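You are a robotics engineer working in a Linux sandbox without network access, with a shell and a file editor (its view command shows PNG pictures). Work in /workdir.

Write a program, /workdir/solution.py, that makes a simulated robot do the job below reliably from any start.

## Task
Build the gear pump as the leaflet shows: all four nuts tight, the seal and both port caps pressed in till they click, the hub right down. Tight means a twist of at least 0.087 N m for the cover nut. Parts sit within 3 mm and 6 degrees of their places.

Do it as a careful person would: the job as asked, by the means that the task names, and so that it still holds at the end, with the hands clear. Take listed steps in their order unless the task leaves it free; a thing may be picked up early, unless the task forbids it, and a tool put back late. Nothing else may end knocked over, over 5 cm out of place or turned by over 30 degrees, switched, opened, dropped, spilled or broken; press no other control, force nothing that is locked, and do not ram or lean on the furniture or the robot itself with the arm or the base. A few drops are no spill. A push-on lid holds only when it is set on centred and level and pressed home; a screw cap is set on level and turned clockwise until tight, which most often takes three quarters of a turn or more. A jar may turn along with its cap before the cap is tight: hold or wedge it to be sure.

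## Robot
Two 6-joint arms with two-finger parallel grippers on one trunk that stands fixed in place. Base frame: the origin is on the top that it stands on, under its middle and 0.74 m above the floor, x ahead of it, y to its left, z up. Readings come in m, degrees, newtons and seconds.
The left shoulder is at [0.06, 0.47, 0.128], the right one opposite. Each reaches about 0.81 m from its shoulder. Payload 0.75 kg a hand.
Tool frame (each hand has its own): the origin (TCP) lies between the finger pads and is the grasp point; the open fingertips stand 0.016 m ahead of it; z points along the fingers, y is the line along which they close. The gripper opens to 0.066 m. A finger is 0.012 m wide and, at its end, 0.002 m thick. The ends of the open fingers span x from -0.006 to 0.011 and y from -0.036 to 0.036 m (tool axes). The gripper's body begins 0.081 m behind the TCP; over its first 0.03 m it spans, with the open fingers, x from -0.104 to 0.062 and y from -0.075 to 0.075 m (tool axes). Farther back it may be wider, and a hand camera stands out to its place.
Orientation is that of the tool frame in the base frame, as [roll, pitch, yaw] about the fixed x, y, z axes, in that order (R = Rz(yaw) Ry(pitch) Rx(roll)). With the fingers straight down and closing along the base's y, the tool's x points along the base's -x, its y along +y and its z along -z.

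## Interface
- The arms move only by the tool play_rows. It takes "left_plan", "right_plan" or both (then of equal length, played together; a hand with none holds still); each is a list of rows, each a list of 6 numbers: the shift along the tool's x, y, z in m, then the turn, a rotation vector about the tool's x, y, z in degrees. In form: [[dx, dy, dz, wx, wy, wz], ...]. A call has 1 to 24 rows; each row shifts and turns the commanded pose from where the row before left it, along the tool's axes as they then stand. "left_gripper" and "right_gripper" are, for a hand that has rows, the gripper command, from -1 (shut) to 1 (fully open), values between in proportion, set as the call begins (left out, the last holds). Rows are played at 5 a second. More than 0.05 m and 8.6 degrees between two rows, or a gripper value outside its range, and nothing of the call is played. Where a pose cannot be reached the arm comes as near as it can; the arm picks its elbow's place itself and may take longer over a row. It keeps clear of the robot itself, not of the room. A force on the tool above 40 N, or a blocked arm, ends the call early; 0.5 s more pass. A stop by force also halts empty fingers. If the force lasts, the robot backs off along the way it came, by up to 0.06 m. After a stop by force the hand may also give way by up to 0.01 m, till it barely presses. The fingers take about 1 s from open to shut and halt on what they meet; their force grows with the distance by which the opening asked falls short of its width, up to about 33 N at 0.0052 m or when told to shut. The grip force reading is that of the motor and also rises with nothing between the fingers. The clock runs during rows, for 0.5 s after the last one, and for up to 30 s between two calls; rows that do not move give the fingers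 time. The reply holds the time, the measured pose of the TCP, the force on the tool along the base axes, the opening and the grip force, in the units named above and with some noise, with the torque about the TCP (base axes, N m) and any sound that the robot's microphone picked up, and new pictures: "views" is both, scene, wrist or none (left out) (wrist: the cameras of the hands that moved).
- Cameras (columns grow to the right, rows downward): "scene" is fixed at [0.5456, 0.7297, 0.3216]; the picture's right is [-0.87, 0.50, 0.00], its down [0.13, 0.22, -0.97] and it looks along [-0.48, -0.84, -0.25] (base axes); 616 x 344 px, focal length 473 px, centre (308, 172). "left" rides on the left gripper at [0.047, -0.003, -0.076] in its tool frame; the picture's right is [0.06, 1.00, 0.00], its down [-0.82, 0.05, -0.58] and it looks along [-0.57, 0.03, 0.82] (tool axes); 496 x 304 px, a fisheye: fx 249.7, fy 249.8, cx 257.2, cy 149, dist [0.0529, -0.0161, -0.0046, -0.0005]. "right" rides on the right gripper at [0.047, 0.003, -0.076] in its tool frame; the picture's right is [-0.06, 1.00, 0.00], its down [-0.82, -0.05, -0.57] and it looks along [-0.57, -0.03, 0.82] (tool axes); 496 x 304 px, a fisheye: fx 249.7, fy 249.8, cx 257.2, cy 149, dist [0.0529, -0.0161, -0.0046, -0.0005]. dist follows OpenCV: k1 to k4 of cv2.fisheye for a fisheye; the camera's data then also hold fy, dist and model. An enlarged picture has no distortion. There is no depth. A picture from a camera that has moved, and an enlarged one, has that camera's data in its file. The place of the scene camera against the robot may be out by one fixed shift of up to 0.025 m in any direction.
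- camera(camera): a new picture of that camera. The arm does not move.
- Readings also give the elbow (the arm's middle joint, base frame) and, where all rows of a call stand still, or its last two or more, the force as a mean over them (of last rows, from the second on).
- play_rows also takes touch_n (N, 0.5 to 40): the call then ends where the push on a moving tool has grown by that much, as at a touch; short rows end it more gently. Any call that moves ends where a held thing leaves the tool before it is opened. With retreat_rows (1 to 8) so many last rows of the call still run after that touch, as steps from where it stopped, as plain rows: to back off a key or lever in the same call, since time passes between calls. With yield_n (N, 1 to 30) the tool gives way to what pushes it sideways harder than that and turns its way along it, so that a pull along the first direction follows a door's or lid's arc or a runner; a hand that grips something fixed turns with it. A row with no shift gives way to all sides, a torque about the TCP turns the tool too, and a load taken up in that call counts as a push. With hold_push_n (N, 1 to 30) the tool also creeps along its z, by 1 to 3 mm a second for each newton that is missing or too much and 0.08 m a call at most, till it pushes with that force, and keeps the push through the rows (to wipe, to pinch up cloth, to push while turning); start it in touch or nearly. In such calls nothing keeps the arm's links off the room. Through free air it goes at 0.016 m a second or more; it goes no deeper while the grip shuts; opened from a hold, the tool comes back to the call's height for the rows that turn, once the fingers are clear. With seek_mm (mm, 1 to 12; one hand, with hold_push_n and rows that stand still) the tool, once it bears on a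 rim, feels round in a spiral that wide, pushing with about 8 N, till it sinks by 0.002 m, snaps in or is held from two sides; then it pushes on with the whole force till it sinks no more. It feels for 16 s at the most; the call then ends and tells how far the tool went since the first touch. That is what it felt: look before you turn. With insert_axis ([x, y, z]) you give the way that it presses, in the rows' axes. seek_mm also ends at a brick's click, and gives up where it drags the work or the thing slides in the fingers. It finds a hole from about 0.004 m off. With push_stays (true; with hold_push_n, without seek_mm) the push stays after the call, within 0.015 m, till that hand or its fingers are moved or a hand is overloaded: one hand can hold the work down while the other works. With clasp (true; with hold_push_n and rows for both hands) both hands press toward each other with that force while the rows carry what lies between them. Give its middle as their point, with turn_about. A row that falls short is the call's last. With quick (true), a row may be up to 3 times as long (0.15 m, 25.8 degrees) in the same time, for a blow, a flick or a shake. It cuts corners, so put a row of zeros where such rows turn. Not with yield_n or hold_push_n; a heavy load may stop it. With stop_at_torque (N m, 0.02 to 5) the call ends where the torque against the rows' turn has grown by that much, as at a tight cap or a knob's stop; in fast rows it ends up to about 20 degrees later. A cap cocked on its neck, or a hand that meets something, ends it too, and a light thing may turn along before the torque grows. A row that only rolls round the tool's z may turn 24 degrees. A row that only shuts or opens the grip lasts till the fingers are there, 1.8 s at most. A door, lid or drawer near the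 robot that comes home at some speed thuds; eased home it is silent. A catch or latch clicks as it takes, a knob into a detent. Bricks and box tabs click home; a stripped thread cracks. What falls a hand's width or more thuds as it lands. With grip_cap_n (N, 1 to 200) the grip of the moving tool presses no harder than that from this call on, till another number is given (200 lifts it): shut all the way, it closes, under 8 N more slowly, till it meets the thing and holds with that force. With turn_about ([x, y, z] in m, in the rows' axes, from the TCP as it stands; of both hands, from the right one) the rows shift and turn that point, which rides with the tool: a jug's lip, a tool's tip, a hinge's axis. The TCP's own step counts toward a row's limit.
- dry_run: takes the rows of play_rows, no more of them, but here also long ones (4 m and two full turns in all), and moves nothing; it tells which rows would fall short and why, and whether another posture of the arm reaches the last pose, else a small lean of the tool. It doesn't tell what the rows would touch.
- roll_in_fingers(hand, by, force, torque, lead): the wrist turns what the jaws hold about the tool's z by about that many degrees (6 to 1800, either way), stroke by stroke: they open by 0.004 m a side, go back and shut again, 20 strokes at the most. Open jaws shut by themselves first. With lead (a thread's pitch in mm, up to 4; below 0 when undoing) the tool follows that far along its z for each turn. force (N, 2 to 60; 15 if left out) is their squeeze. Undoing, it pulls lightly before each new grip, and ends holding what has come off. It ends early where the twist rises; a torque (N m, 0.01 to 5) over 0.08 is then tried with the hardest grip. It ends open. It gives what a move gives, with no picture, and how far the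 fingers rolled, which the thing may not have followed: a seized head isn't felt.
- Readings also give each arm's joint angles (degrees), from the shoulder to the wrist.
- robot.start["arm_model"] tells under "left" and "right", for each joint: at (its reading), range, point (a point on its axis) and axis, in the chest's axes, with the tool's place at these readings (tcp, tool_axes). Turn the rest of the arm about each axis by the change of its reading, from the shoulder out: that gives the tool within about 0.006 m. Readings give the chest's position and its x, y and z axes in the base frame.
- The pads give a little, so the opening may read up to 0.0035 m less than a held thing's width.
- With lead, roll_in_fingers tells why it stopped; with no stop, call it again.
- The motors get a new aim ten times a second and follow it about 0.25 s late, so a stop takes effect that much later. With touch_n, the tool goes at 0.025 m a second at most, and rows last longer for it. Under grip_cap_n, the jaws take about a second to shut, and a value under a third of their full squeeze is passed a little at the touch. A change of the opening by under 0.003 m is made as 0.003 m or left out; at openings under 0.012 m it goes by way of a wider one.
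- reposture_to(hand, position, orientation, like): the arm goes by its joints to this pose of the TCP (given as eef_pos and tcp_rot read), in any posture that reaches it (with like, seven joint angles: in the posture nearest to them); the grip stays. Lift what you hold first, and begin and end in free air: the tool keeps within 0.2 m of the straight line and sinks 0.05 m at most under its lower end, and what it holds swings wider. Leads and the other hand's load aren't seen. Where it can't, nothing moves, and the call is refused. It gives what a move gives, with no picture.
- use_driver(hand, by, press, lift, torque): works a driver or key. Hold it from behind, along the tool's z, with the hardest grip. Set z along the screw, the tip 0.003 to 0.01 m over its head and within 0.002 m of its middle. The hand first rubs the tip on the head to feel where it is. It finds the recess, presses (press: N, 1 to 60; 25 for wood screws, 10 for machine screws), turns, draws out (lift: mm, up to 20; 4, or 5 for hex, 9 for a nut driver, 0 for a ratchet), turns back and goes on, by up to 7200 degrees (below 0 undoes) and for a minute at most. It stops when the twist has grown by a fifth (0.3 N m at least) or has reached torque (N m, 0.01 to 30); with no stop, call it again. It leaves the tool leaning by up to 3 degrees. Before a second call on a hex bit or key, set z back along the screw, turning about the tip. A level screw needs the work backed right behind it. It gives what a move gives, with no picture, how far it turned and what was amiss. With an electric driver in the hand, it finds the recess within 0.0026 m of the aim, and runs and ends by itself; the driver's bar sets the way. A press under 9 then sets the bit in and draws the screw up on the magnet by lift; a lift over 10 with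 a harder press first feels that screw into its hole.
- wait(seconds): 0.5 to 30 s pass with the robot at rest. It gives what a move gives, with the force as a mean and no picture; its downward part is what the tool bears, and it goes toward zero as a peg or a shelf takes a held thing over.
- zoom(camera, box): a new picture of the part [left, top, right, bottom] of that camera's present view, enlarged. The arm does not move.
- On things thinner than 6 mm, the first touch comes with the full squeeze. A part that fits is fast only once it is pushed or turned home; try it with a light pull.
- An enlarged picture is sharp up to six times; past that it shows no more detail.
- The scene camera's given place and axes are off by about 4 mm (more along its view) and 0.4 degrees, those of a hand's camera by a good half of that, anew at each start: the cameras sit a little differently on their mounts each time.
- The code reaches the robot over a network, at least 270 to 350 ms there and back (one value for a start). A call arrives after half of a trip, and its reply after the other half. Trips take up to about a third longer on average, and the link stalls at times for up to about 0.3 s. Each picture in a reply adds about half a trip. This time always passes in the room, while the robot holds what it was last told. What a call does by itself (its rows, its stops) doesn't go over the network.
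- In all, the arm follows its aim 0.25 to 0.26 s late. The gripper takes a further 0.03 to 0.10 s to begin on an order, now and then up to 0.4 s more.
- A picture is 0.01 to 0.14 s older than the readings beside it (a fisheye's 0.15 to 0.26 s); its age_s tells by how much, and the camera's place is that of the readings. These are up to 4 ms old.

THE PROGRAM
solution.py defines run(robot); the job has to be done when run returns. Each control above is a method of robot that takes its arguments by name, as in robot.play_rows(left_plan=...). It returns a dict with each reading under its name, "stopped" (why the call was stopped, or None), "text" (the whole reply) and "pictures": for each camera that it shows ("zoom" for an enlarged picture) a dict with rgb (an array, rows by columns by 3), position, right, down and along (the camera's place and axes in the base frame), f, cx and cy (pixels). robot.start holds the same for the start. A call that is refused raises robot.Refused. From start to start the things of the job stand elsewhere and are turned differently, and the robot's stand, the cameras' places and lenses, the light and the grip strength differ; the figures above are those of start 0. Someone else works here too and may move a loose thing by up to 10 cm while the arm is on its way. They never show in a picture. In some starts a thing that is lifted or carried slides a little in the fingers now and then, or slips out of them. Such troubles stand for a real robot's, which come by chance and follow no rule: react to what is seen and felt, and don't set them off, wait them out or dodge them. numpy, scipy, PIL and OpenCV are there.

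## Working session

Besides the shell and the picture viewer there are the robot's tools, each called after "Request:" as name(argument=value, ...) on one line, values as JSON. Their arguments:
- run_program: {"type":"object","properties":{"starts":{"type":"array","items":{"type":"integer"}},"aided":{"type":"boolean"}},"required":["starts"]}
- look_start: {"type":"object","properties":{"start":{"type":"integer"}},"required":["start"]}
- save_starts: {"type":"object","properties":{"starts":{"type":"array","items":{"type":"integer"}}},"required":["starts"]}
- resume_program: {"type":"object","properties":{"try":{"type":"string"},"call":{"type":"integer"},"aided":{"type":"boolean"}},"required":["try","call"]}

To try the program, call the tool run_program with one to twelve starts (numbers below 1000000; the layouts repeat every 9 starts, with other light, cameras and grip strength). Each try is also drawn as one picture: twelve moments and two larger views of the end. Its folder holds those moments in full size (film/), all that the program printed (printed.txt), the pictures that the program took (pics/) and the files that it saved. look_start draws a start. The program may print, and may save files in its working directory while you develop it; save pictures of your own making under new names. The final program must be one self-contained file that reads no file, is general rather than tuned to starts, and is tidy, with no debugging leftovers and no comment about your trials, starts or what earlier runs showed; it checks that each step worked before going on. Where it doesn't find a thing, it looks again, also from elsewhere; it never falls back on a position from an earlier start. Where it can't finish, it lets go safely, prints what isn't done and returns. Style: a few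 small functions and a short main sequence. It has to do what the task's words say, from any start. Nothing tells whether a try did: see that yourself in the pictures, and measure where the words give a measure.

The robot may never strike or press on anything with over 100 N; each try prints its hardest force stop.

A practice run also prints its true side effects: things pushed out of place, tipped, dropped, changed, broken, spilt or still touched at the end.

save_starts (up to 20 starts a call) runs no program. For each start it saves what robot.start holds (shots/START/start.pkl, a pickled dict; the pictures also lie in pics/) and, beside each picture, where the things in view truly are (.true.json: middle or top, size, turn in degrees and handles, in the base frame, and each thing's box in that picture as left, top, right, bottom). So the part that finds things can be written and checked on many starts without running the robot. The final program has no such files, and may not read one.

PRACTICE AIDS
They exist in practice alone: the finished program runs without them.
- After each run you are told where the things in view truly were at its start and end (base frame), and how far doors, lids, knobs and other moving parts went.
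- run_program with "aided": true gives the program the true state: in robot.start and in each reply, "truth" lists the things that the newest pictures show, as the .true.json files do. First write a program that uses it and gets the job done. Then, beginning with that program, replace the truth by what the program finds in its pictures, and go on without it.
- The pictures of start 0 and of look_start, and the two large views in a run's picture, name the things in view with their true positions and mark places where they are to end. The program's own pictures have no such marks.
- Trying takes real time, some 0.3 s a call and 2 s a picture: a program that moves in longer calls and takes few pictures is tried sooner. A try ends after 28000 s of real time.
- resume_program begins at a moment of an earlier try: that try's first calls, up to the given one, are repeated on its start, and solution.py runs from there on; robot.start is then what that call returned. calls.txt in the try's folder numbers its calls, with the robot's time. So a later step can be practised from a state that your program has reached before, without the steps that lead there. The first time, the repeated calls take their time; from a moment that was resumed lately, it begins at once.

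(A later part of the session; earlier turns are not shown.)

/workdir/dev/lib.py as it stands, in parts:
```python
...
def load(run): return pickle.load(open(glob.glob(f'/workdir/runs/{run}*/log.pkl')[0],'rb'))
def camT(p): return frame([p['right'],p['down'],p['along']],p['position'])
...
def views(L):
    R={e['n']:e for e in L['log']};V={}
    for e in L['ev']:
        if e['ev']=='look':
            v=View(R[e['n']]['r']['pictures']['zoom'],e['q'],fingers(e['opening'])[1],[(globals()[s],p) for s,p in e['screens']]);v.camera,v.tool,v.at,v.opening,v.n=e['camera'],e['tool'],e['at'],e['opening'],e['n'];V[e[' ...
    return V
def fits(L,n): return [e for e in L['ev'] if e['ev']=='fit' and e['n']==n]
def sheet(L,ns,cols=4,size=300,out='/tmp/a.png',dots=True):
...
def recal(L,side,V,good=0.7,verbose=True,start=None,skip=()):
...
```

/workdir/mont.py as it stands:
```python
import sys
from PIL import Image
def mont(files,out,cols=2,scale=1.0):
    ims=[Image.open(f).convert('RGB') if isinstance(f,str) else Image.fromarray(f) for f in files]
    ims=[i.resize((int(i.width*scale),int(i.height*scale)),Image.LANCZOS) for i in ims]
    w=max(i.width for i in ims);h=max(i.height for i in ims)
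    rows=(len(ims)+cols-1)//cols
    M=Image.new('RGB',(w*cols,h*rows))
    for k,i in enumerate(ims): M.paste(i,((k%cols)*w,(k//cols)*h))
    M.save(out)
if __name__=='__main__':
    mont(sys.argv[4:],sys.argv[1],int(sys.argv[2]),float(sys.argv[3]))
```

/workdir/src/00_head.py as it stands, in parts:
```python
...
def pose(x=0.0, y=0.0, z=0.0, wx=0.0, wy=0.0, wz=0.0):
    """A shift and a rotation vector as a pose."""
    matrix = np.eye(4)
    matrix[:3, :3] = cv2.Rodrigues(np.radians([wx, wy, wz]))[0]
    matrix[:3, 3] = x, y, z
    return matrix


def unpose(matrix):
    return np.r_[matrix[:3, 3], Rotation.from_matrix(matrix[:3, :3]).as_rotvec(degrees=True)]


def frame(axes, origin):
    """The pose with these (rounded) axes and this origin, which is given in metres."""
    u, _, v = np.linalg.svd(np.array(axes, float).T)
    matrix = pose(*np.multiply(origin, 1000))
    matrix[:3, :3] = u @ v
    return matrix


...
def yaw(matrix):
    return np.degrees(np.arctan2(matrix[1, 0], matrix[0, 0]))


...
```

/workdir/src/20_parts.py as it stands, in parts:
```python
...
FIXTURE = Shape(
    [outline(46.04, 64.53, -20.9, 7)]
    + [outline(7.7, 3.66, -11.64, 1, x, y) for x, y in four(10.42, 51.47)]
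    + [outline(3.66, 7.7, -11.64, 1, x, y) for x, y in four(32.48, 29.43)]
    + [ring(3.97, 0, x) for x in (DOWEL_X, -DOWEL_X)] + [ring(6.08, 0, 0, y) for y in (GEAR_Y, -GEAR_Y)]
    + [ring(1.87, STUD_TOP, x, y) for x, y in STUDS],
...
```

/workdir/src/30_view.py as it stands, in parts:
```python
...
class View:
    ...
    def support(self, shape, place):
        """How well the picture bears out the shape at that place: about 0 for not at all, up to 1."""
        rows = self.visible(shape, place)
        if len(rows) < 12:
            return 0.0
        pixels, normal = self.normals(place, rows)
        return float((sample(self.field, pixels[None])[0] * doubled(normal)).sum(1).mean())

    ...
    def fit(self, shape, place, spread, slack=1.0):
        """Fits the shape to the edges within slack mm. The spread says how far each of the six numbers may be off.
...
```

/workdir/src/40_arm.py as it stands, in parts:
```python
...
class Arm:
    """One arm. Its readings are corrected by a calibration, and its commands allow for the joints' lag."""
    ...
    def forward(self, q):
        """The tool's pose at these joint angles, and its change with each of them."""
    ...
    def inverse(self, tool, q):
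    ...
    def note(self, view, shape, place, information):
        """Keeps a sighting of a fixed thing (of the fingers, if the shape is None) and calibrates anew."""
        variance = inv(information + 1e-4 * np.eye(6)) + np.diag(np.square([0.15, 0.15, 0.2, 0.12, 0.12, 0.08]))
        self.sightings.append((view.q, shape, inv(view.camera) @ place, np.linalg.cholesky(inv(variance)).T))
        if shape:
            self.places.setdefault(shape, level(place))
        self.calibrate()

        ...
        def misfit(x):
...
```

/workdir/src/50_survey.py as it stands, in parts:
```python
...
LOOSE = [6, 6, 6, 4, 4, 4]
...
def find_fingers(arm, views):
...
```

```bash
cd /workdir && cat dev/lib.py dev/mkstate.py tr.sh; ls runs; ls shots | head -30; nproc; free -g
```

```text
"""loads the source pieces for offline work"""
import glob,pickle,sys,os,time
sys.path.insert(0,'/workdir')
from mont import mont
from scipy.optimize import least_squares
for _f in sorted(glob.glob('/workdir/src/[0-9]*.py')): exec(compile(open(_f).read(),_f,'exec'))
np.set_printoptions(precision=2,suppress=True,linewidth=200)
def load(run): return pickle.load(open(glob.glob(f'/workdir/runs/{run}*/log.pkl')[0],'rb'))
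def camT(p): return frame([p['right'],p['down'],p['along']],p['position'])
def draw(v,shape,T,sc=1,col=(255,0,255),im=None):
    if im is None: im=cv2.resize(v.rgb,None,fx=sc,fy=sc,interpolation=cv2.INTER_CUBIC)
    for u in (v.project(T,v.visible(shape,T)[:,:3])+.5)*sc-.5:
        x,y=int(round(u[0])),int(round(u[1]));im[y:y+1+(sc>1),x:x+1+(sc>1)]=col
    return im
def crop(v,im,T,r,sc,size=480,z=0):
    c=(v.project(T,np.array([0,0,z]))+.5)*sc;h=r*v.scale(T)*sc
    M=np.array([[size/2/h,0,size/2-c[0]*size/2/h],[0,size/2/h,size/2-c[1]*size/2/h]]);return cv2.warpAffine(im,M,(size,size),flags=cv2.INTER_CUBIC)
def overlay(v,items,T,r,size=480,z=0,text=''):
    """crop round T with the edge samples drawn afterwards"""
    im=crop(v,v.rgb,T,r,1,size,z);c=v.project(T,np.array([0,0,z]));k=size/2/(r*v.scale(T))
    for (shape,P),col in zip(items,[(255,0,255),(255,255,0),(0,255,255),(255,80,0)]*9):
        for u in (v.project(P,v.visible(shape,P)[:,:3])-c-.5)*k+size/2: cv2.circle(im,(int(round(u[0])),int(round(u[1]))),1,col,-1)
    cv2.putText(im,text,(4,16),0,.5,(255,255,0),1);return im
def bundle(views,Ts,model,par,free,spread,widths=(4,3,2,1.5,1.2,1,1,1,1),prior=1.0):
    par=dict(par);p0=dict(par);Ts=list(Ts);T0=list(Ts);n=len(Ts)
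    for w in widths:
        S=model(par);obs=[]
        for v,T in zip(views,Ts):
            eye=apply(inv(T),v.camera[:3,3]);H=S.hulls;S.hulls=[];allr=S.samples(eye);S.hulls=H;vis=v.visible(S,T)
            idx=np.array([np.abs(allr-r).sum(1).argmin() for r in vis]);px,nn=v.normals(T,vis);o,wt=v.offsets(px,nn,w);obs.append((idx,px+o[:,None]*nn,nn,np.sqrt(wt)/w,eye,len(allr),allr))
        dR=[]
        for k in free:
            d=[]
            for sg in(1e-3,-1e-3):
                S2=model(dict(par,**{k:par[k]+sg}));S2.hulls=[];d=[S2.samples(o[4]) for o in obs]
                if all(len(a)==o[5] for a,o in zip(d,obs)): d=[(a-o[6])[:,:3]/sg for a,o in zip(d,obs)];break
            dR.append(d)
        def f(x):
            r=[]
            for i,(v,T,o) in enumerate(zip(views,Ts,obs)):
                P=o[6][:,:3]+sum(x[6*n+j]*dR[j][i] for j in range(len(free)));TT=T@pose(*x[6*i:6*i+6])
                r+=[((v.project(TT,P[o[0]])-o[1])*o[2]).sum(1)*o[3],unpose(inv(T0[i])@TT)/spread]
            return np.r_[np.concatenate(r),[(par[k]+x[6*n+j]-p0[k])/prior for j,k in enumerate(free)]]
        s=least_squares(f,np.zeros(6*n+len(free)),max_nfev=4)
        for j,k in enumerate(free): par[k]+=s.x[6*n+j]
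        Ts=[T@pose(*s.x[6*i:6*i+6]) for i,T in enumerate(Ts)]
    print({k:round(float(par[k]),2) for k in free},'support',[round(v.support(model(par),T),2) for v,T in zip(views,Ts)]);return Ts,par
def views(L):
    R={e['n']:e for e in L['log']};V={}
    for e in L['ev']:
        if e['ev']=='look':
            v=View(R[e['n']]['r']['pictures']['zoom'],e['q'],fingers(e['opening'])[1],[(globals()[s],p) for s,p in e['screens']]);v.camera,v.tool,v.at,v.opening,v.n=e['camera'],e['tool'],e['at'],e['opening'],e['n'];V[e['n']]=v
    return V
def fits(L,n): return [e for e in L['ev'] if e['ev']=='fit' and e['n']==n]
def sheet(L,ns,cols=4,size=300,out='/tmp/a.png',dots=True):
    V=views(L);ims=[]
    for n in ns:
        v=V[n];im=cv2.resize(v.rgb,(size,size),interpolation=cv2.INTER_AREA);k=size/v.rgb.shape[0]
        last={}
        for e in fits(L,n): last[e['shape']]=e
        for e,col in zip(last.values() if dots else (),[(255,0,255),(0,255,255),(255,255,0)]*3):
            for u in (v.project(e['place'],v.visible(globals()[e['shape']],e['place'])[:,:3])+.5)*k: im[int(u[1]),int(u[0])]=col
        cv2.putText(im,str(n),(3,14),0,.5,(255,255,0),1);ims.append(im)
    mont(ims,out,cols)
def recal(L,side,V,good=0.7,verbose=True,start=None,skip=()):
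    class Rb: start=L['start']
    arm=Arm(Rb,side);mine=[e['n'] for e in L['ev'] if e['ev']=='look' and e['side']==side];arm.opening=V[mine[0]].opening
    find_fingers(arm,[V[n] for n in mine[:3]]);done=set();cal=arm.calibrate;k=0;arm.ns=[]
    for e in L['ev'][::1]:
        if e['ev']!='fit' or e['n'] not in mine or (e['n'],e['shape']) in done or e['n'] in skip or not e['shape'].endswith(('FIXTURE','TRAY')): continue
        v=V[e['n']];S=globals()[e['shape']];v.camera,v.tool=e['camera'],e['tool']
        if v.support(S,e['place'])<good or len(v.visible(S,e['place']))<100: continue
        done.add((e['n'],e['shape']));P,I=v.fit(S,e['place'],LOOSE);k+=1;arm.calibrate=cal if k<3 else (lambda:0);arm.note(v,S,P,I);arm.ns.append(e['n'])
    cal();cal()
    if verbose: print(side,arm.offset,round(arm.lift,1),unpose(inv(arm.given_mount)@arm.mount),{n:unpose(p)[[0,1,2,5]] for n in globals() for s,p in arm.places.items() if globals()[n] is s and n.isupper()})
    arm.shift={}
    for n in mine:
        old=next(e for e in L['ev'] if e['ev']=='look' and e['n']==n)['camera'];arm.update(V[n]);D=arm.shift[n]=V[n].camera@inv(old);V[n].screens=[(s,D@p) for s,p in V[n].screens]
    return arm
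def shared(V,ns,T,model,par,free,spread=(.25,.25,.25,.15,.15,.4),widths=(6,4,3,2,1.5,1.2,1.2),prior=1.0):
    """one common place (x,y,yaw free via ox,oy,oa) for several views"""
    def m(p):
        S=model(p);P=pose(p['ox'],p['oy'],0,wz=p['oa']);S2=Shape([np.c_[apply(P,S.edges[:,:3]),S.edges[:,3:]@P[:3,:3].T]],[(*apply(P,(x,y,0))[:2],r,a,b) for x,y,r,a,b in S.rods]);S2.hulls=[np.c_[h[:,:3]@P[:3,:3].T,h[:,3]-h[:,:3]@P[:3,:3].T@P[:3,3]] for h in S.hulls];return S2
    Ts,p=bundle([V[n] for n in ns],[T]*len(ns),m,dict(par,ox=0,oy=0,oa=0),free+['ox','oy','oa'],np.array(spread),widths,prior)
    return [t@pose(p['ox'],p['oy'],0,wz=p['oa']) for t in Ts],p
import sys,glob,pickle,zlib,base64
L=pickle.load(open(glob.glob(f'/workdir/runs/{sys.argv[1]}*/log.pkl')[0],'rb'));n=int(sys.argv[2])
st=dict(L['start']);st['pictures']={k:{a:b for a,b in p.items() if a!='rgb'} for k,p in st['pictures'].items()}
s=base64.b64encode(zlib.compress(pickle.dumps(dict(start=st,n=n,snap=L.get('snaps',{}).get(n))))).decode()
open('/workdir/dev/state.py','w').write(f'STATE_B64="{s}"\n');print(len(s),sorted(L.get('snaps',{})))
#!/bin/bash
# compact trace: tr.sh RUN [sed-range] 
sed -n "${2:-1,\$}p" /workdir/runs/$1*/trace.txt | sed -E 's/  */ /g; s/\[ /[/g; s/ \]/]/g; s/-0\. /0 /g; s/\. / /g; s/\.\]/]/g; s/,//g; s/ t[0-9.]+ / /' | cut -c1-${3:-170}
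002_start1
003_start0
004_start0
005_start7
006_start0
007_start3
008_start11
008_start12
009_start0
010_start0
011_start1
012_start0
013_start0
014_start0
015_start0
016_start0
017_start0
018_start0
019_start4
0
1
2
3
4
5
6
7
8
2
               total        used        free      shared  buff/cache   available
Mem:               3           0           3           0           0           3
Swap:              0           0           0
```

```bash
cd /workdir && ./tr.sh 019 | head -80; cat runs/019*/printed.txt; ls runs/019*
```

```text
 2 r mv [140 -330 220] err [-0.7 -1.1 0.7] [0.4 -0.2 0.4] F [2.2 1.3 2.1] w 66.0 
 3 look f389
 4 r mv [140 -170 220] err [-0.6 -0.3 -2] [-0.2 -0.1 -0.3] F [-0.1 -4.6 -2.9] w 66.0 
 5 look f387
 6 r mv [140 -30 220] err [-0.3 -0.3 -0.9] [-0.1 -0.1 -0.3] F [-1.6 -8.2 -4.2] w 66.0 
 7 look f387
 cal [0 0 0 0 0 0] [0.55 2.08 1.58 -0.02 -0.01 0.02] 0.0 last [-0.1 0 0 0 0.1 0.1] rms 0.23
 cal [0 0 0 0 0 0] [0.57 2.09 1.56 -0.02 -0.03 0.02] 0.0 last [0 -0.1 -0.1 0.1 0 0.1] rms 0.21
 cal [0 0 0 0 0 0] [0.59 2.12 1.53 -0.01 -0.05 0.01] 0.0 last [0 -0.2 -0.3 0.2 0.1 0.1] rms 0.21
 fit@3 FIXTURE [152.1 -295.6 26 -0.7 4.8 174] d [0.1 1 -4 3.1 0.6 1.1] sup 0.26
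 fit@3 FIXTURE [159.9 -163.7 29.5 0 -0.3 -3.6] d [-0.5 0.3 -0.5 0 -0.3 2.4] sup 0.19
 fit@5 FIXTURE [107.9 23.6 36.7 4.4 -2.7 176.5] d [-0.1 4.7 6.7 -1.7 -2.9 0.6] sup 0.78
 fit@5 FIXTURE [140.5 -170.5 23.9 -2.4 -1.1 176.6] d [0 -1.6 -6.1 -0.8 1.5 0.6] sup 0.16
 fit@7 FIXTURE [100.9 24 30.7 4.6 -2.3 177.1] d [-0.5 0.3 0.7 -1.4 -3.1 1.1] sup 0.74
 fit@7 FIXTURE [160.2 201.9 25.1 1.3 -0.7 85.8] d [6.5 1.5 -4.9 0.4 -1.3 -2.2] sup 0.2
 fit@5 FIXTURE [107.9 23.5 36.8 1.8 2.8 -3.4] d [0 0 0 0 0 0] sup 0.78
 cal [0 0 0.03 -3.12 1.04 0] [0.61 2.12 1.53 -0.01 -0.06 0.01] 0.34 last [0 0 0 -0.1 0 -0] rms 0.26
 8 r mv [111.3 -8.4 110] err [0.6 0.4 0.9] [-0.2 0 0.2] F [0.6 0.8 2.2] w 66.0 
 9 look f502
 fit@9 FIXTURE [122.2 10 27.8 -0.1 0.1 -3.4] d [0.7 0.6 -2.1 -0.1 0.1 0] sup 0.77
 cal [0 -0.74 1.32 -3.13 0.38 -1.49] [0.64 2.05 1.53 -0.06 -0.08 0.01] 2.74 last [0.1 -0.2 0.1 0.1 -0.2 0.1] rms 0.31
 10 r mv [137.6 -12.1 110] err [-0.5 0 -0.3] [-0.2 0 0.1] F [-1.7 -3.6 -0.4] w 66.0 
 11 look f496
 fit@11 FIXTURE [119.2 6.7 30 -0.3 0.2 -2] d [0.2 -0.5 0.3 -0.3 0.2 -0.1] sup 0.78
 cal [0 -0.52 0.87 -2.92 0.14 -2.16] [1 2.66 1.51 0.41 -0.3 -0.05] 2.1 last [3.3 0.7 -0.5 0 0.7 0.7] rms 0.94
 12 r mv [119.9 -15.2 110] err [-0.6 1.1 -0] [-0.1 -0.1 -0.1] F [0.8 6.1 -0.8] w 66.0 
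 13 look f499
 fit@13 FIXTURE [120.1 10.5 29.7 -0.1 0 -1.5] d [0.2 -0.2 0 -0.1 0 -0.1] sup 0.85
 cal [0 -0.58 1.23 -2.93 -0.21 -2.1] [0.96 2.69 1.51 0.44 -0.27 -0.05] 3.3 last [-0.4 -2.6 0.1 0.4 -0.1 0.6] rms 1.01
 14 r mv [46 -281 151.2] err [-0.4 0.5 1.9] [0.7 0 -0.3] F [0.3 2.6 2.9] w 66.0 
 15 look f508
 fit@15 GEAR_TRAY [46.1 -217.7 -2.4 1.4 0.3 -1.7] d [0.9 0.2 -2.4 1.3 0.3 1.3] sup 0.65
 16 r mv [152 -287 151.2] err [-0.6 -0.7 -0.1] [0.1 0.4 -0.1] F [-2.8 -3.0 -2.8] w 66.0 
 17 look f507
 fit@17 GEAR_TRAY [150.8 -220.8 -4.1 -4.5 -1.8 176.1] d [-0.7 -1.2 -4.1 -1.3 2.9 0.2] sup 0.36
 18 r mv [250.1 -8.8 136.2] err [-0.4 0.4 -1.3] [-0.1 0.2 -0.2] F [-4.1 -9.0 -1.2] w 66.0 
 19 look f698
 fit@19 CAP_TRAY [250.2 9.4 2.7 -1.1 -2.2 -1.6] d [0.2 -0.8 2.7 -1 -2.2 1.4] sup 0.98
 fit@19 CAP_TRAY [250.3 9.3 2.7 -1.1 -2.3 -1.6] d [0 0 0 0 -0.1 -0] sup 0.98
 cal [0 -0.61 1.26 -2.92 -0.22 -2.09] [0.97 2.68 1.51 0.44 -0.28 -0.05] 2.51 last [0 0 -0.1 2.6 2.1 0.2] rms 1.05
Traceback (most recent call last):
 File "solution.py" line 710 in run
 try: main(SPY)
 ~~~~^^^^^
 File "solution.py" line 780 in main
 F=arm.places[FIXTURE];C=arm.places[CAP_TRAY];G=arm.places[GEAR_TRAY]
 ~~~~~~~~~~^^^^^^^^^^^
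KeyError: <<run_path>.Shape object at 0x7fa9003f0f30>

True True
Traceback (most recent call last):
  File "solution.py", line 710, in run
    try: main(SPY)
         ~~~~^^^^^
  File "solution.py", line 780, in main
    F=arm.places[FIXTURE];C=arm.places[CAP_TRAY];G=arm.places[GEAR_TRAY]
                                                   ~~~~~~~~~~^^^^^^^^^^^
KeyError: <<run_path>.Shape object at 0x7fa9003f0f30>

calls 19 clock 44.5 real 35
calls.txt
film
film.png
log.pkl
pics
printed.txt
solution.py
trace.txt
```

View /workdir/start0/pics/000_scene.png

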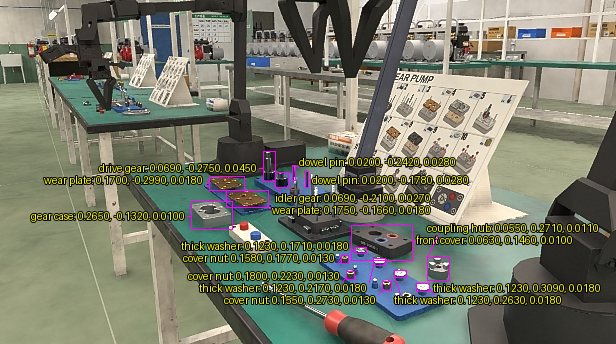

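```bash
cd /workdir && cat > dev/a1.py <<'EOF'
from lib import *
L=load('019');V=views(L)
class Rb: start=L['start']
arm=Arm(Rb,'right')
R={e['n']:e for e in L['log']}
print(R[9]['r'].keys()); print(R[9]['r']['text'][:700])
for n,v in V.items():
    p=R[n]['r']['pictures']['zoom']
    T=arm.forward(v.q)[0]@arm.given_mount
    print(n,unpose(inv(T)@camT(p)),p.get('age_s'),p['f'],p['cx'],p['cy'])
EOF
cd dev && python3 a1.py
```

```text
dict_keys(['stopped', 'text', '2.01 times; it has an f, cx and cy of its own', 'truth', 'pictures'])
2.01 times; it has an f, cx and cy of its own
3 [ 1.58 -0.17 -0.43  0.01 -0.07 -0.07] 0.222 388.7 244.8 319.9
5 [ 1.42 -0.42 -0.11 -0.08  0.   -0.02] 0.213 386.9 243.6 318.7
7 [ 1.52 -0.24 -0.32  0.   -0.04 -0.04] 0.21 386.9 243.6 318.7
9 [ 0.68 -0.44 -0.46 -0.01 -0.04  0.04] 0.21 502.1 242.8 360.0
11 [ 1.57  0.47  0.04 -0.1  -0.16 -0.12] 0.226 496.5 245.7 357.6
13 [ 1.38 -0.79 -0.61 -0.04  0.01 -0.04] 0.21 499.3 244.3 358.3
15 [ 1.27 -0.71 -0.4   0.02 -0.02 -0.03] 0.218 508.1 240.4 340.6
17 [ 1.18 -0.45 -0.32 -0.07  0.   -0.03] 0.215 507.1 241.7 333.9
19 [ 1.48 -0.11 -0.49 -0.04  0.   -0.03] 0.207 698.0 245.2 485.0
```

```bash
cd /workdir && cat > dev/a1.py <<'EOF'
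from lib import *
L=load('019');V=views(L)
R={e['n']:e for e in L['log']}
print(L['start']['arm_model']['right']['tcp'],L['start']['right_eef_pos'],L['start']['pictures']['right']['position'])
for n in (9,11,13,15):
    p=R[n]['r']['pictures']['zoom']
    print(n,{k:v for k,v in p.items() if k!='rgb'})
    print(R[n-1]['r']['right_eef_pos'],R[n-1]['r']['right_tcp_rot'],R[n-1]['r']['right_joint angles'])
EOF
cd dev && python3 a1.py
```

```text
[0.3946, -0.4701, 0.0741] [0.3946, -0.4702, 0.2023] [ 0.35 -0.47  0.28]
9 {'position': array([ 0.07, -0.04,  0.2 ]), 'right': array([-0.72,  0.69,  0.05]), 'down': array([0.6 , 0.58, 0.56]), 'along': array([ 0.36,  0.43, -0.83]), 'f': 502.1, 'cx': 242.8, 'cy': 360.0, 'age_s': 0.21}
[0.1017, -0.003, 0.127] [177.0, -0.9, -130.4] [83.6, 22.7, 0.0, 77.9, 3.1, 78.5, 33.4]
11 {'position': array([ 0.16, -0.04,  0.2 ]), 'right': array([-0.82, -0.57,  0.03]), 'down': array([-0.44,  0.66,  0.61]), 'along': array([-0.37,  0.49, -0.79]), 'f': 496.5, 'cx': 245.7, 'cy': 357.6, 'age_s': 0.226}
[0.1278, -0.0031, 0.124] [178.5, 2.8, -52.0] [80.5, 23.5, 0.0, 77.2, 3.1, 78.5, -48.2]
13 {'position': array([ 0.11, -0.06,  0.2 ]), 'right': array([-0.99,  0.11,  0.05]), 'down': array([0.12, 0.81, 0.58]), 'along': array([ 0.02,  0.58, -0.81]), 'f': 499.3, 'cx': 244.3, 'cy': 358.3, 'age_s': 0.21}
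[0.11, -0.0083, 0.1244] [177.3, 0.6, -92.9] [82.6, 22.3, 0.0, 79.1, 2.8, 78.3, -5.1]
15 {'position': array([ 0.03, -0.33,  0.24]), 'right': array([-0.99,  0.11,  0.05]), 'down': array([0.12, 0.8 , 0.58]), 'along': array([ 0.02,  0.58, -0.81]), 'f': 508.1, 'cx': 240.4, 'cy': 340.6, 'age_s': 0.218}
[0.0352, -0.2764, 0.1705] [177.0, 0.8, -92.9] [94.3, -31.4, 0.0, 130.1, 2.9, 80.3, 6.7]
```

```bash
cd /workdir && cat > dev/a1.py <<'EOF'
from lib import *
np.set_printoptions(precision=5)
L=load('019');V=views(L)
R={e['n']:e for e in L['log']}
print(L['start']['arm_model']['right']['tcp'],L['start']['right_eef_pos'],L['start']['pictures']['right']['position'])
print(L['start']['arm_model']['right'])
def tcp(r,s='right'): return frame(Rotation.from_euler('xyz',r[s+'_tcp_rot'],degrees=True).as_matrix().T,r[s+'_eef_pos'])
print(unpose(inv(tcp(L['start']))@camT(L['start']['pictures']['right'])))
for n in V:
    p=R[n]['r']['pictures']['zoom']
    print(n,p['position'],p['right'],unpose(inv(tcp(R[n-1]['r']))@camT(p)).round(2))
EOF
cd dev && python3 a1.py
```

```text
[0.3946, -0.4701, 0.0741] [0.3946, -0.4702, 0.2023] [ 0.3484 -0.4681  0.2776]
{'at': [-0.04, -3.71, 0.0, 99.33, 0.02, 85.53, 0.21], 'range': [[-175.0, 175.0], [-104.0, 70.0], [0.0, 0.0], [2.0, 178.0], [-175.0, 175.0], [-105.0, 126.0], [-175.0, 175.0]], 'point': [[0.06, -0.47, -0.048], [0.06, -0.47, 0.0], [0.06, -0.47, 0.0], [0.1, -0.47, 0.3033], [0.2991, -0.4702, 0.2837], [0.3986, -0.4702, 0.2739], [0.3965, -0.4702, 0.1691]], 'axis': [[0.0, 0.0, 1.0], [0.0007, 1.0, 0.0], [0.0, 0.0, 0.0], [0.0007, 1.0, 0.0], [0.9952, -0.0007, -0.098], [0.0007, 1.0, 0.0004], [-0.0201, 0.0004, -0.9998]], 'slides': [False, False, False, False, False, False, False], 'tcp': [0.3946, -0.4701, 0.0741], 'tool_axes': [[-0.9998, 0.0052, 0.0193],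 [0.0052, 1.0, 0.0003], [-0.0193, 0.0004, -0.9998]]}
[ 47.64741   1.85807 -74.399   -26.92211 -28.47243  90.17801]
3 [ 0.1358 -0.3797  0.3112] [-0.9986  0.0518 -0.0041] [ 47.95   3.48 -74.85 -26.83 -28.55  90.13]
5 [ 0.1357 -0.2179  0.3086] [-0.9979  0.0639 -0.0014] [ 47.98   3.32 -74.44 -26.97 -28.56  90.14]
7 [ 0.1359 -0.0781  0.3099] [-0.9979  0.064  -0.0021] [ 47.95   3.42 -74.72 -26.87 -28.52  90.15]
9 [ 0.0722 -0.0397  0.2025] [-0.7197  0.6923  0.0517] [ 48.25   2.59 -74.72 -26.9  -28.52  90.22]
11 [ 0.1579 -0.044   0.1965] [-0.8219 -0.569   0.0262] [ 47.16   3.42 -74.83 -26.83 -28.72  90.09]
13 [ 0.1077 -0.0576  0.1986] [-0.993   0.1082  0.0482] [ 48.57   3.32 -74.64 -26.94 -28.52  90.13]
15 [ 0.0334 -0.3258  0.2444] [-0.9927  0.1084  0.0532] [ 48.39   3.2  -74.52 -26.88 -28.5   90.16]
17 [ 0.143  -0.3288  0.2415] [-0.9931  0.1057  0.0508] [ 48.14   3.09 -74.6  -26.96 -28.55  90.13]
19 [ 0.2401 -0.0503  0.2231] [-0.9938  0.0991  0.0504] [ 47.94   3.39 -74.93 -26.93 -28.53  90.14]
```

```bash
cd /workdir && cat > dev/a1.py <<'EOF'
from lib import *
def tcp(r,s='right'): return frame(Rotation.from_euler('xyz',r[s+'_tcp_rot'],degrees=True).as_matrix().T,r[s+'_eef_pos'])
L=load('012');R={e['n']:e for e in L['log']}
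print(unpose(inv(tcp(L['start']))@camT(L['start']['pictures']['right'])))
last=None;rows=[]
for e in L['log']:
    if e['call']=='zoom':
        u=unpose(inv(tcp(last['r']))@camT(e['r']['pictures']['zoom']));rows.append(u)
        if len(rows)<30: print(e['n'],u,len(last['kw'].get('right_plan',[])),last['kw'].get('right_gripper'))
    else: last=e
rows=np.array(rows);print(rows.mean(0),rows.std(0))
for k in range(9):
    S=pickle.load(open(f'/workdir/shots/{k}/start.pkl','rb'))
    print(k,[unpose(inv(tcp(S,s))@camT(S['pictures'][s])) for s in('right','left')])
EOF
cd dev && python3 a1.py
```

```text
[ 45.73   2.78 -74.94 -26.83 -28.51  90.26]
3 [ 47.13   1.67 -74.47 -26.91 -28.51  90.26] 18 1.0
5 [ 46.86   1.51 -74.73 -26.91 -28.54  90.27] 10 1.0
7 [ 46.76   1.71 -75.03 -26.86 -28.46  90.25] 9 1.0
9 [ 46.48   1.67 -74.44 -26.84 -28.5   90.23] 12 None
11 [ 47.94   2.02 -74.77 -26.92 -28.56  90.29] 18 None
13 [ 46.87   1.93 -74.94 -26.88 -28.56  90.19] 10 None
15 [ 46.91   1.7  -74.45 -27.22 -28.43  90.39] 23 None
17 [ 47.26   1.78 -74.06 -26.85 -28.57  90.33] 8 1.0
22 [ 47.31   1.64 -74.36 -26.88 -28.51  90.24] 11 None
24 [ 46.9    1.7  -74.66 -26.91 -28.5   90.22] 1 -1.0
26 [ 47.19   1.69 -74.41 -26.92 -28.57  90.26] 11 None
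29 [ 47.12   1.98 -74.71 -26.89 -28.46  90.3 ] 10 None
30 [ 47.12   1.98 -74.61 -26.88 -28.45  90.29] 10 None
38 [ 47.28   2.04 -74.54 -26.89 -28.6   90.3 ] 6 None
43 [ 47.09   1.78 -74.59 -26.88 -28.58  90.23] 4 1.0
45 [ 47.1    1.88 -74.63 -26.83 -28.53  90.22] 21 1.0
49 [ 47.13   1.67 -74.84 -26.91 -28.48  90.22] 11 None
51 [ 46.74   1.66 -74.68 -26.88 -28.5   90.26] 1 -1.0
53 [ 47.15   2.   -74.39 -26.84 -28.57  90.25] 11 None
56 [ 47.25   1.81 -74.8  -26.94 -28.54  90.29] 3 None
57 [ 47.25   1.82 -74.7  -26.92 -28.53  90.29] 3 None
63 [ 47.17   1.33 -74.57 -26.96 -28.49  90.22] 6 None
68 [ 47.15   1.59 -74.36 -26.87 -28.56  90.32] 4 1.0
70 [ 47.25   1.67 -74.59 -26.87 -28.51  90.27] 23 1.0
75 [ 47.27   1.9  -74.44 -26.82 -28.53  90.3 ] 6 None
77 [ 47.65   1.7  -74.56 -26.94 -28.52  90.26] 1 -1.0
79 [ 47.31   2.   -74.72 -26.9  -28.59  90.26] 11 None
81 [ 47.35   1.63 -74.74 -26.92 -28.55  90.24] 24 None
82 [ 47.35   1.64 -74.65 -26.9  -28.54  90.25] 24 None
[ 47.11   1.75 -74.62 -26.89 -28.53  90.26] [0.22 0.19 0.2  0.06 0.04 0.04]
0 [array([ 45.73,   2.78, -74.94, -26.83, -28.51,  90.26]), array([ 46.68,  -2.99, -75.11, -28.07, -26.48,  83.61])]
1 [array([ 47.9 ,   2.87, -74.67, -26.92, -28.45,  90.15]), array([ 47.53,  -3.08, -75.27, -28.22, -26.4 ,  83.58])]
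2 [array([ 48.11,   3.48, -74.6 , -26.91, -28.44,  90.25]), array([ 47.62,  -2.71, -75.2 , -28.18, -26.45,  83.67])]
3 [array([ 48.43,   2.13, -74.48, -26.89, -28.52,  90.14]), array([ 47.65,  -2.76, -75.28, -28.09, -26.43,  83.54])]
4 [array([ 47.65,   1.86, -74.4 , -26.92, -28.47,  90.18]), array([ 46.92,  -3.47, -75.32, -28.17, -26.41,  83.57])]
5 [array([ 46.13,   3.63, -74.83, -26.71, -28.51,  90.25]), array([ 46.75,  -3.12, -75.38, -27.95, -26.36,  83.65])]
6 [array([ 47.72,   1.83, -74.78, -26.82, -28.51,  90.23]), array([ 47.23,  -2.82, -75.39, -28.04, -26.4 ,  83.71])]
7 [array([ 45.95,   3.19, -74.74, -26.85, -28.41,  90.24]), array([ 46.78,  -2.75, -75.38, -28.11, -26.3 ,  83.65])]
8 [array([ 48.22,   1.9 , -74.39, -26.82, -28.51,  90.22]), array([ 47.12,  -3.18, -75.71, -28.06, -26.3 ,  83.61])]
```

```bash
cd /workdir && cat > dev/a1.py <<'EOF'
from lib import *
def tcp(r,s='right'): return frame(Rotation.from_euler('xyz',r[s+'_tcp_rot'],degrees=True).as_matrix().T,r[s+'_eef_pos'])
for run,side in(('019','right'),('012','right'),('014','left'),('018','right')):
  try: L=load(run)
  except Exception as x: print(run,x);continue
  R={e['n']:e for e in L['log']}
  for mode in(0,1):
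    V=views(L)
    class Rb: start=L['start']
    arm=Arm(Rb,side);mine=[e['n'] for e in L['ev'] if e['ev']=='look' and e['side']==side]
    M=[inv(arm.forward(V[n].q)[0])@camT(R[n]['r']['pictures']['zoom']) for n in mine]
    M=M[0]@pose(*np.mean([unpose(inv(M[0])@m) for m in M],0))
    if mode:
        for n in mine: V[n].q=arm.inverse(camT(R[n]['r']['pictures']['zoom'])@inv(M),V[n].q)
    else: print(run,'start vs mean',unpose(inv(arm.given_mount)@M))
    a=recal(L,side,V,verbose=False);k=len(a.sightings);r=a.misfit[-6*k:].reshape(-1,6)
    print(mode,k,r[3:].std(0),unpose(inv(a.given_mount)@a.mount),a.offset)
EOF
cd dev && python3 a1.py
```

```text
019 start vs mean [ 1.34 -0.32 -0.34 -0.04 -0.03 -0.04]
0 8 [ 26.87  17.63  15.32   8.39  50.57 707.67] [ 3.92  2.56  1.59  0.38 -1.72 -0.09] [ 0.   -7.09  3.47  2.25  1.22  4.21]
1 8 [ 26.38  20.79  15.09   9.09  50.77 708.32] [ 4.04  2.81  1.63  0.55 -1.77 -0.1 ] [ 0.   -7.23  3.59  2.19  1.2   4.1 ]
012 start vs mean [-1.08 -1.24 -0.49 -0.03  0.   -0.  ]
0 19 [2.15 0.81 1.73 1.06 0.74 0.61] [-1.62  1.51 -3.55  0.56  0.29  0.2 ] [ 0.   -0.25 -0.98  4.3   1.16  0.62]
1 19 [2.13 1.15 1.61 0.9  0.79 0.77] [-1.44  1.56 -3.55  0.6   0.16  0.16] [ 0.   -0.48 -0.79  4.43  1.16  0.58]
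014 start vs mean [ 0.46 -0.31 -0.27 -0.   -0.01 -0.01]
0 4 [0. 0. 0. 0. 0. 0.] [ 0.01  2.66  2.3  -0.02  0.04 -0.15] [ 0.   -0.14  0.01  0.72 -0.4  -0.01]
1 4 [0. 0. 0. 0. 0. 0.] [ 0.01  2.66  2.3  -0.02  0.04 -0.15] [ 0.   -0.16 -0.01  0.71 -0.43 -0.01]
018 start vs mean [-1.12 -1.15 -0.62 -0.05  0.   -0.03]
0 4 [0. 0. 0. 0. 0. 0.] [-0.96  0.82 -3.4   0.07 -0.03  0.16] [ 0.   -0.06 -0.74  4.6   0.99  0.17]
1 4 [0. 0. 0. 0. 0. 0.] [-0.96  0.82 -3.4   0.07 -0.03  0.16] [ 0.   -0.07 -0.75  4.61  0.97  0.17]
```

```bash
cd /workdir && cat > dev/a1.py <<'EOF'
from lib import *
def tcp(r,s='right'): return frame(Rotation.from_euler('xyz',r[s+'_tcp_rot'],degrees=True).as_matrix().T,r[s+'_eef_pos'])
for run,side in(('019','right'),('012','right'),('014','left'),('011','right'),('011','left'),('010','right'),('013','left')):
  try: L=load(run);views(L)
  except Exception as x: print(run,x);continue
  R={e['n']:e for e in L['log']}
  for mode in(0,1):
    V=views(L)
    class Rb: start=L['start']
    arm=Arm(Rb,side);mine=[e['n'] for e in L['ev'] if e['ev']=='look' and e['side']==side]
    if not mine: break
    M=[inv(arm.forward(V[n].q)[0])@camT(R[n]['r']['pictures']['zoom']) for n in mine]
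    M=M[0]@pose(*np.mean([unpose(inv(M[0])@m) for m in M],0))
    if mode:
        for n in mine: V[n].q=arm.inverse(camT(R[n]['r']['pictures']['zoom'])@inv(M),V[n].q)
    arm.opening=V[mine[0]].opening;find_fingers(arm,[V[n] for n in mine[:3]]);used=[]
    for e in L['ev']:
        if e['ev']=='fit' and e['n'] in mine[:8] and e['shape']=='FIXTURE' and abs(yaw(e['place']))<30 and e['n'] not in used:
            v=V[e['n']];v.camera,v.tool=e['camera'],e['tool']
            if v.support(FIXTURE,e['place'])>.45: used.append(e['n']);arm.note(v,FIXTURE,*v.fit(FIXTURE,e['place'],LOOSE))
    k=len(used);r=arm.misfit[-6*k:].reshape(-1,6)
    print(run,mode,used,r.std(0),unpose(inv(arm.given_mount)@arm.mount),arm.offset)
    if run=='019':print(r)
EOF
cd dev && python3 a1.py
```

```text
019 0 [5, 9, 11, 13] [2.12 1.62 0.69 0.35 1.4  0.64] [ 0.96  2.69  1.51  0.44 -0.27 -0.05] [ 0.   -0.58  1.23 -2.93 -0.21 -2.1 ]
[[-0.19  0.33 -0.82 -0.56  0.61 -0.9 ]
 [-1.64 -0.05  0.94 -0.17 -2.65 -0.51]
 [ 3.99  1.93 -0.61 -0.11  0.88  0.46]
 [-0.41 -2.6   0.1   0.43 -0.09  0.61]]
019 1 [5, 9, 11, 13] [3.46 0.95 1.19 1.   1.62 0.21] [0.38 2.7  1.51 0.45 0.1  0.04] [ 0.   -0.27  0.52 -3.35  0.19 -2.06]
[[ 0.14  0.36 -1.94 -0.29  0.66 -0.31]
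 [-5.58  0.85  1.01 -1.69 -1.95 -0.1 ]
 [ 4.16 -1.65 -0.93  0.86  2.58  0.28]
 [-0.03  0.17  0.61  0.62  0.04  0.02]]
012 0 [5, 7, 9, 11, 13] [2.33 0.52 2.44 0.55 1.11 0.64] [-1.39  1.61 -3.52  0.6   0.18  0.18] [ 0.   -0.18 -0.93  4.25  1.09  0.42]
012 1 [5, 7, 9, 11, 13] [3.26 1.29 2.37 0.89 1.11 0.89] [-1.16  1.58 -3.53  0.59  0.02  0.14] [ 0.   -0.43 -0.72  4.42  1.15  0.4 ]Traceback (most recent call last):
  File "/workdir/dev/a1.py", line 21, in <module>
    k=len(used);r=arm.misfit[-6*k:].reshape(-1,6)
                  ~~~~~~~~~~~~~~~~~~~~~~~~~^^^^^^
ValueError: cannot reshape array of size 31 into shape (6)
```

```bash
cd /workdir && ./tr.sh 014 | grep -E "look|PICK|INSERT" | tr '\n' ';' | cut -c1-900; cat > dev/a1.py <<'EOF'
from lib import *
L=load('014');V=views(L)
ns=[n for n in V if any(e['shape'] in('NUT_TRAY','WASHER','NUT') for e in fits(L,n))];print(ns)
sheet(L,[ns[0],ns[4],ns[6]],3,496,dots=False)
EOF
cd dev && python3 a1.py
```

```text
 227 look f390; 229 look f387; 231 look f389; 233 look f500; 235 look f497; 237 look f502; 239 look f517; 242 look f1313; 244 look f1302; 246 look f1316; 249 look f1850; 251 look f1850; 253 look f1850; 256 look f1850; 258 look f1850; 260 look f1850;PICK cover; 263 look f519; 269 look f382; 271 look f378; 273 look f378;INSERT cover; 275 look f378; 276 look f499; 285 look f378; 290 look f597; 292 look f586; 294 look f579;PICK washer; 296 look f1455; 301 look f1165; 303 look f1163; 305 look f1163;INSERT washer; 307 look f1163; 308 look f503; 312 look f1163;PICK washer; 316 look f1453; 321 look f1163; 323 look f1166; 325 look f1166;INSERT washer; 327 look f1166; 328 look f462; 333 look f1166;PICK washer; 337 look f1457; 342 look f1173; 344 look f1163; 346 look f1163;INSERT washer; 348 look f1163; 349 look f505; 354 look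 f1163;PICK washer; 358 look f1466; 363 look f1173; 365 look f1163; 367 l
[239, 249, 251, 253, 256, 258, 260, 296, 301, 303, 305, 307, 316, 321, 323, 325, 327, 337, 342, 344, 346, 348, 358, 363, 365, 367, 369, 380, 385, 387, 389]
```

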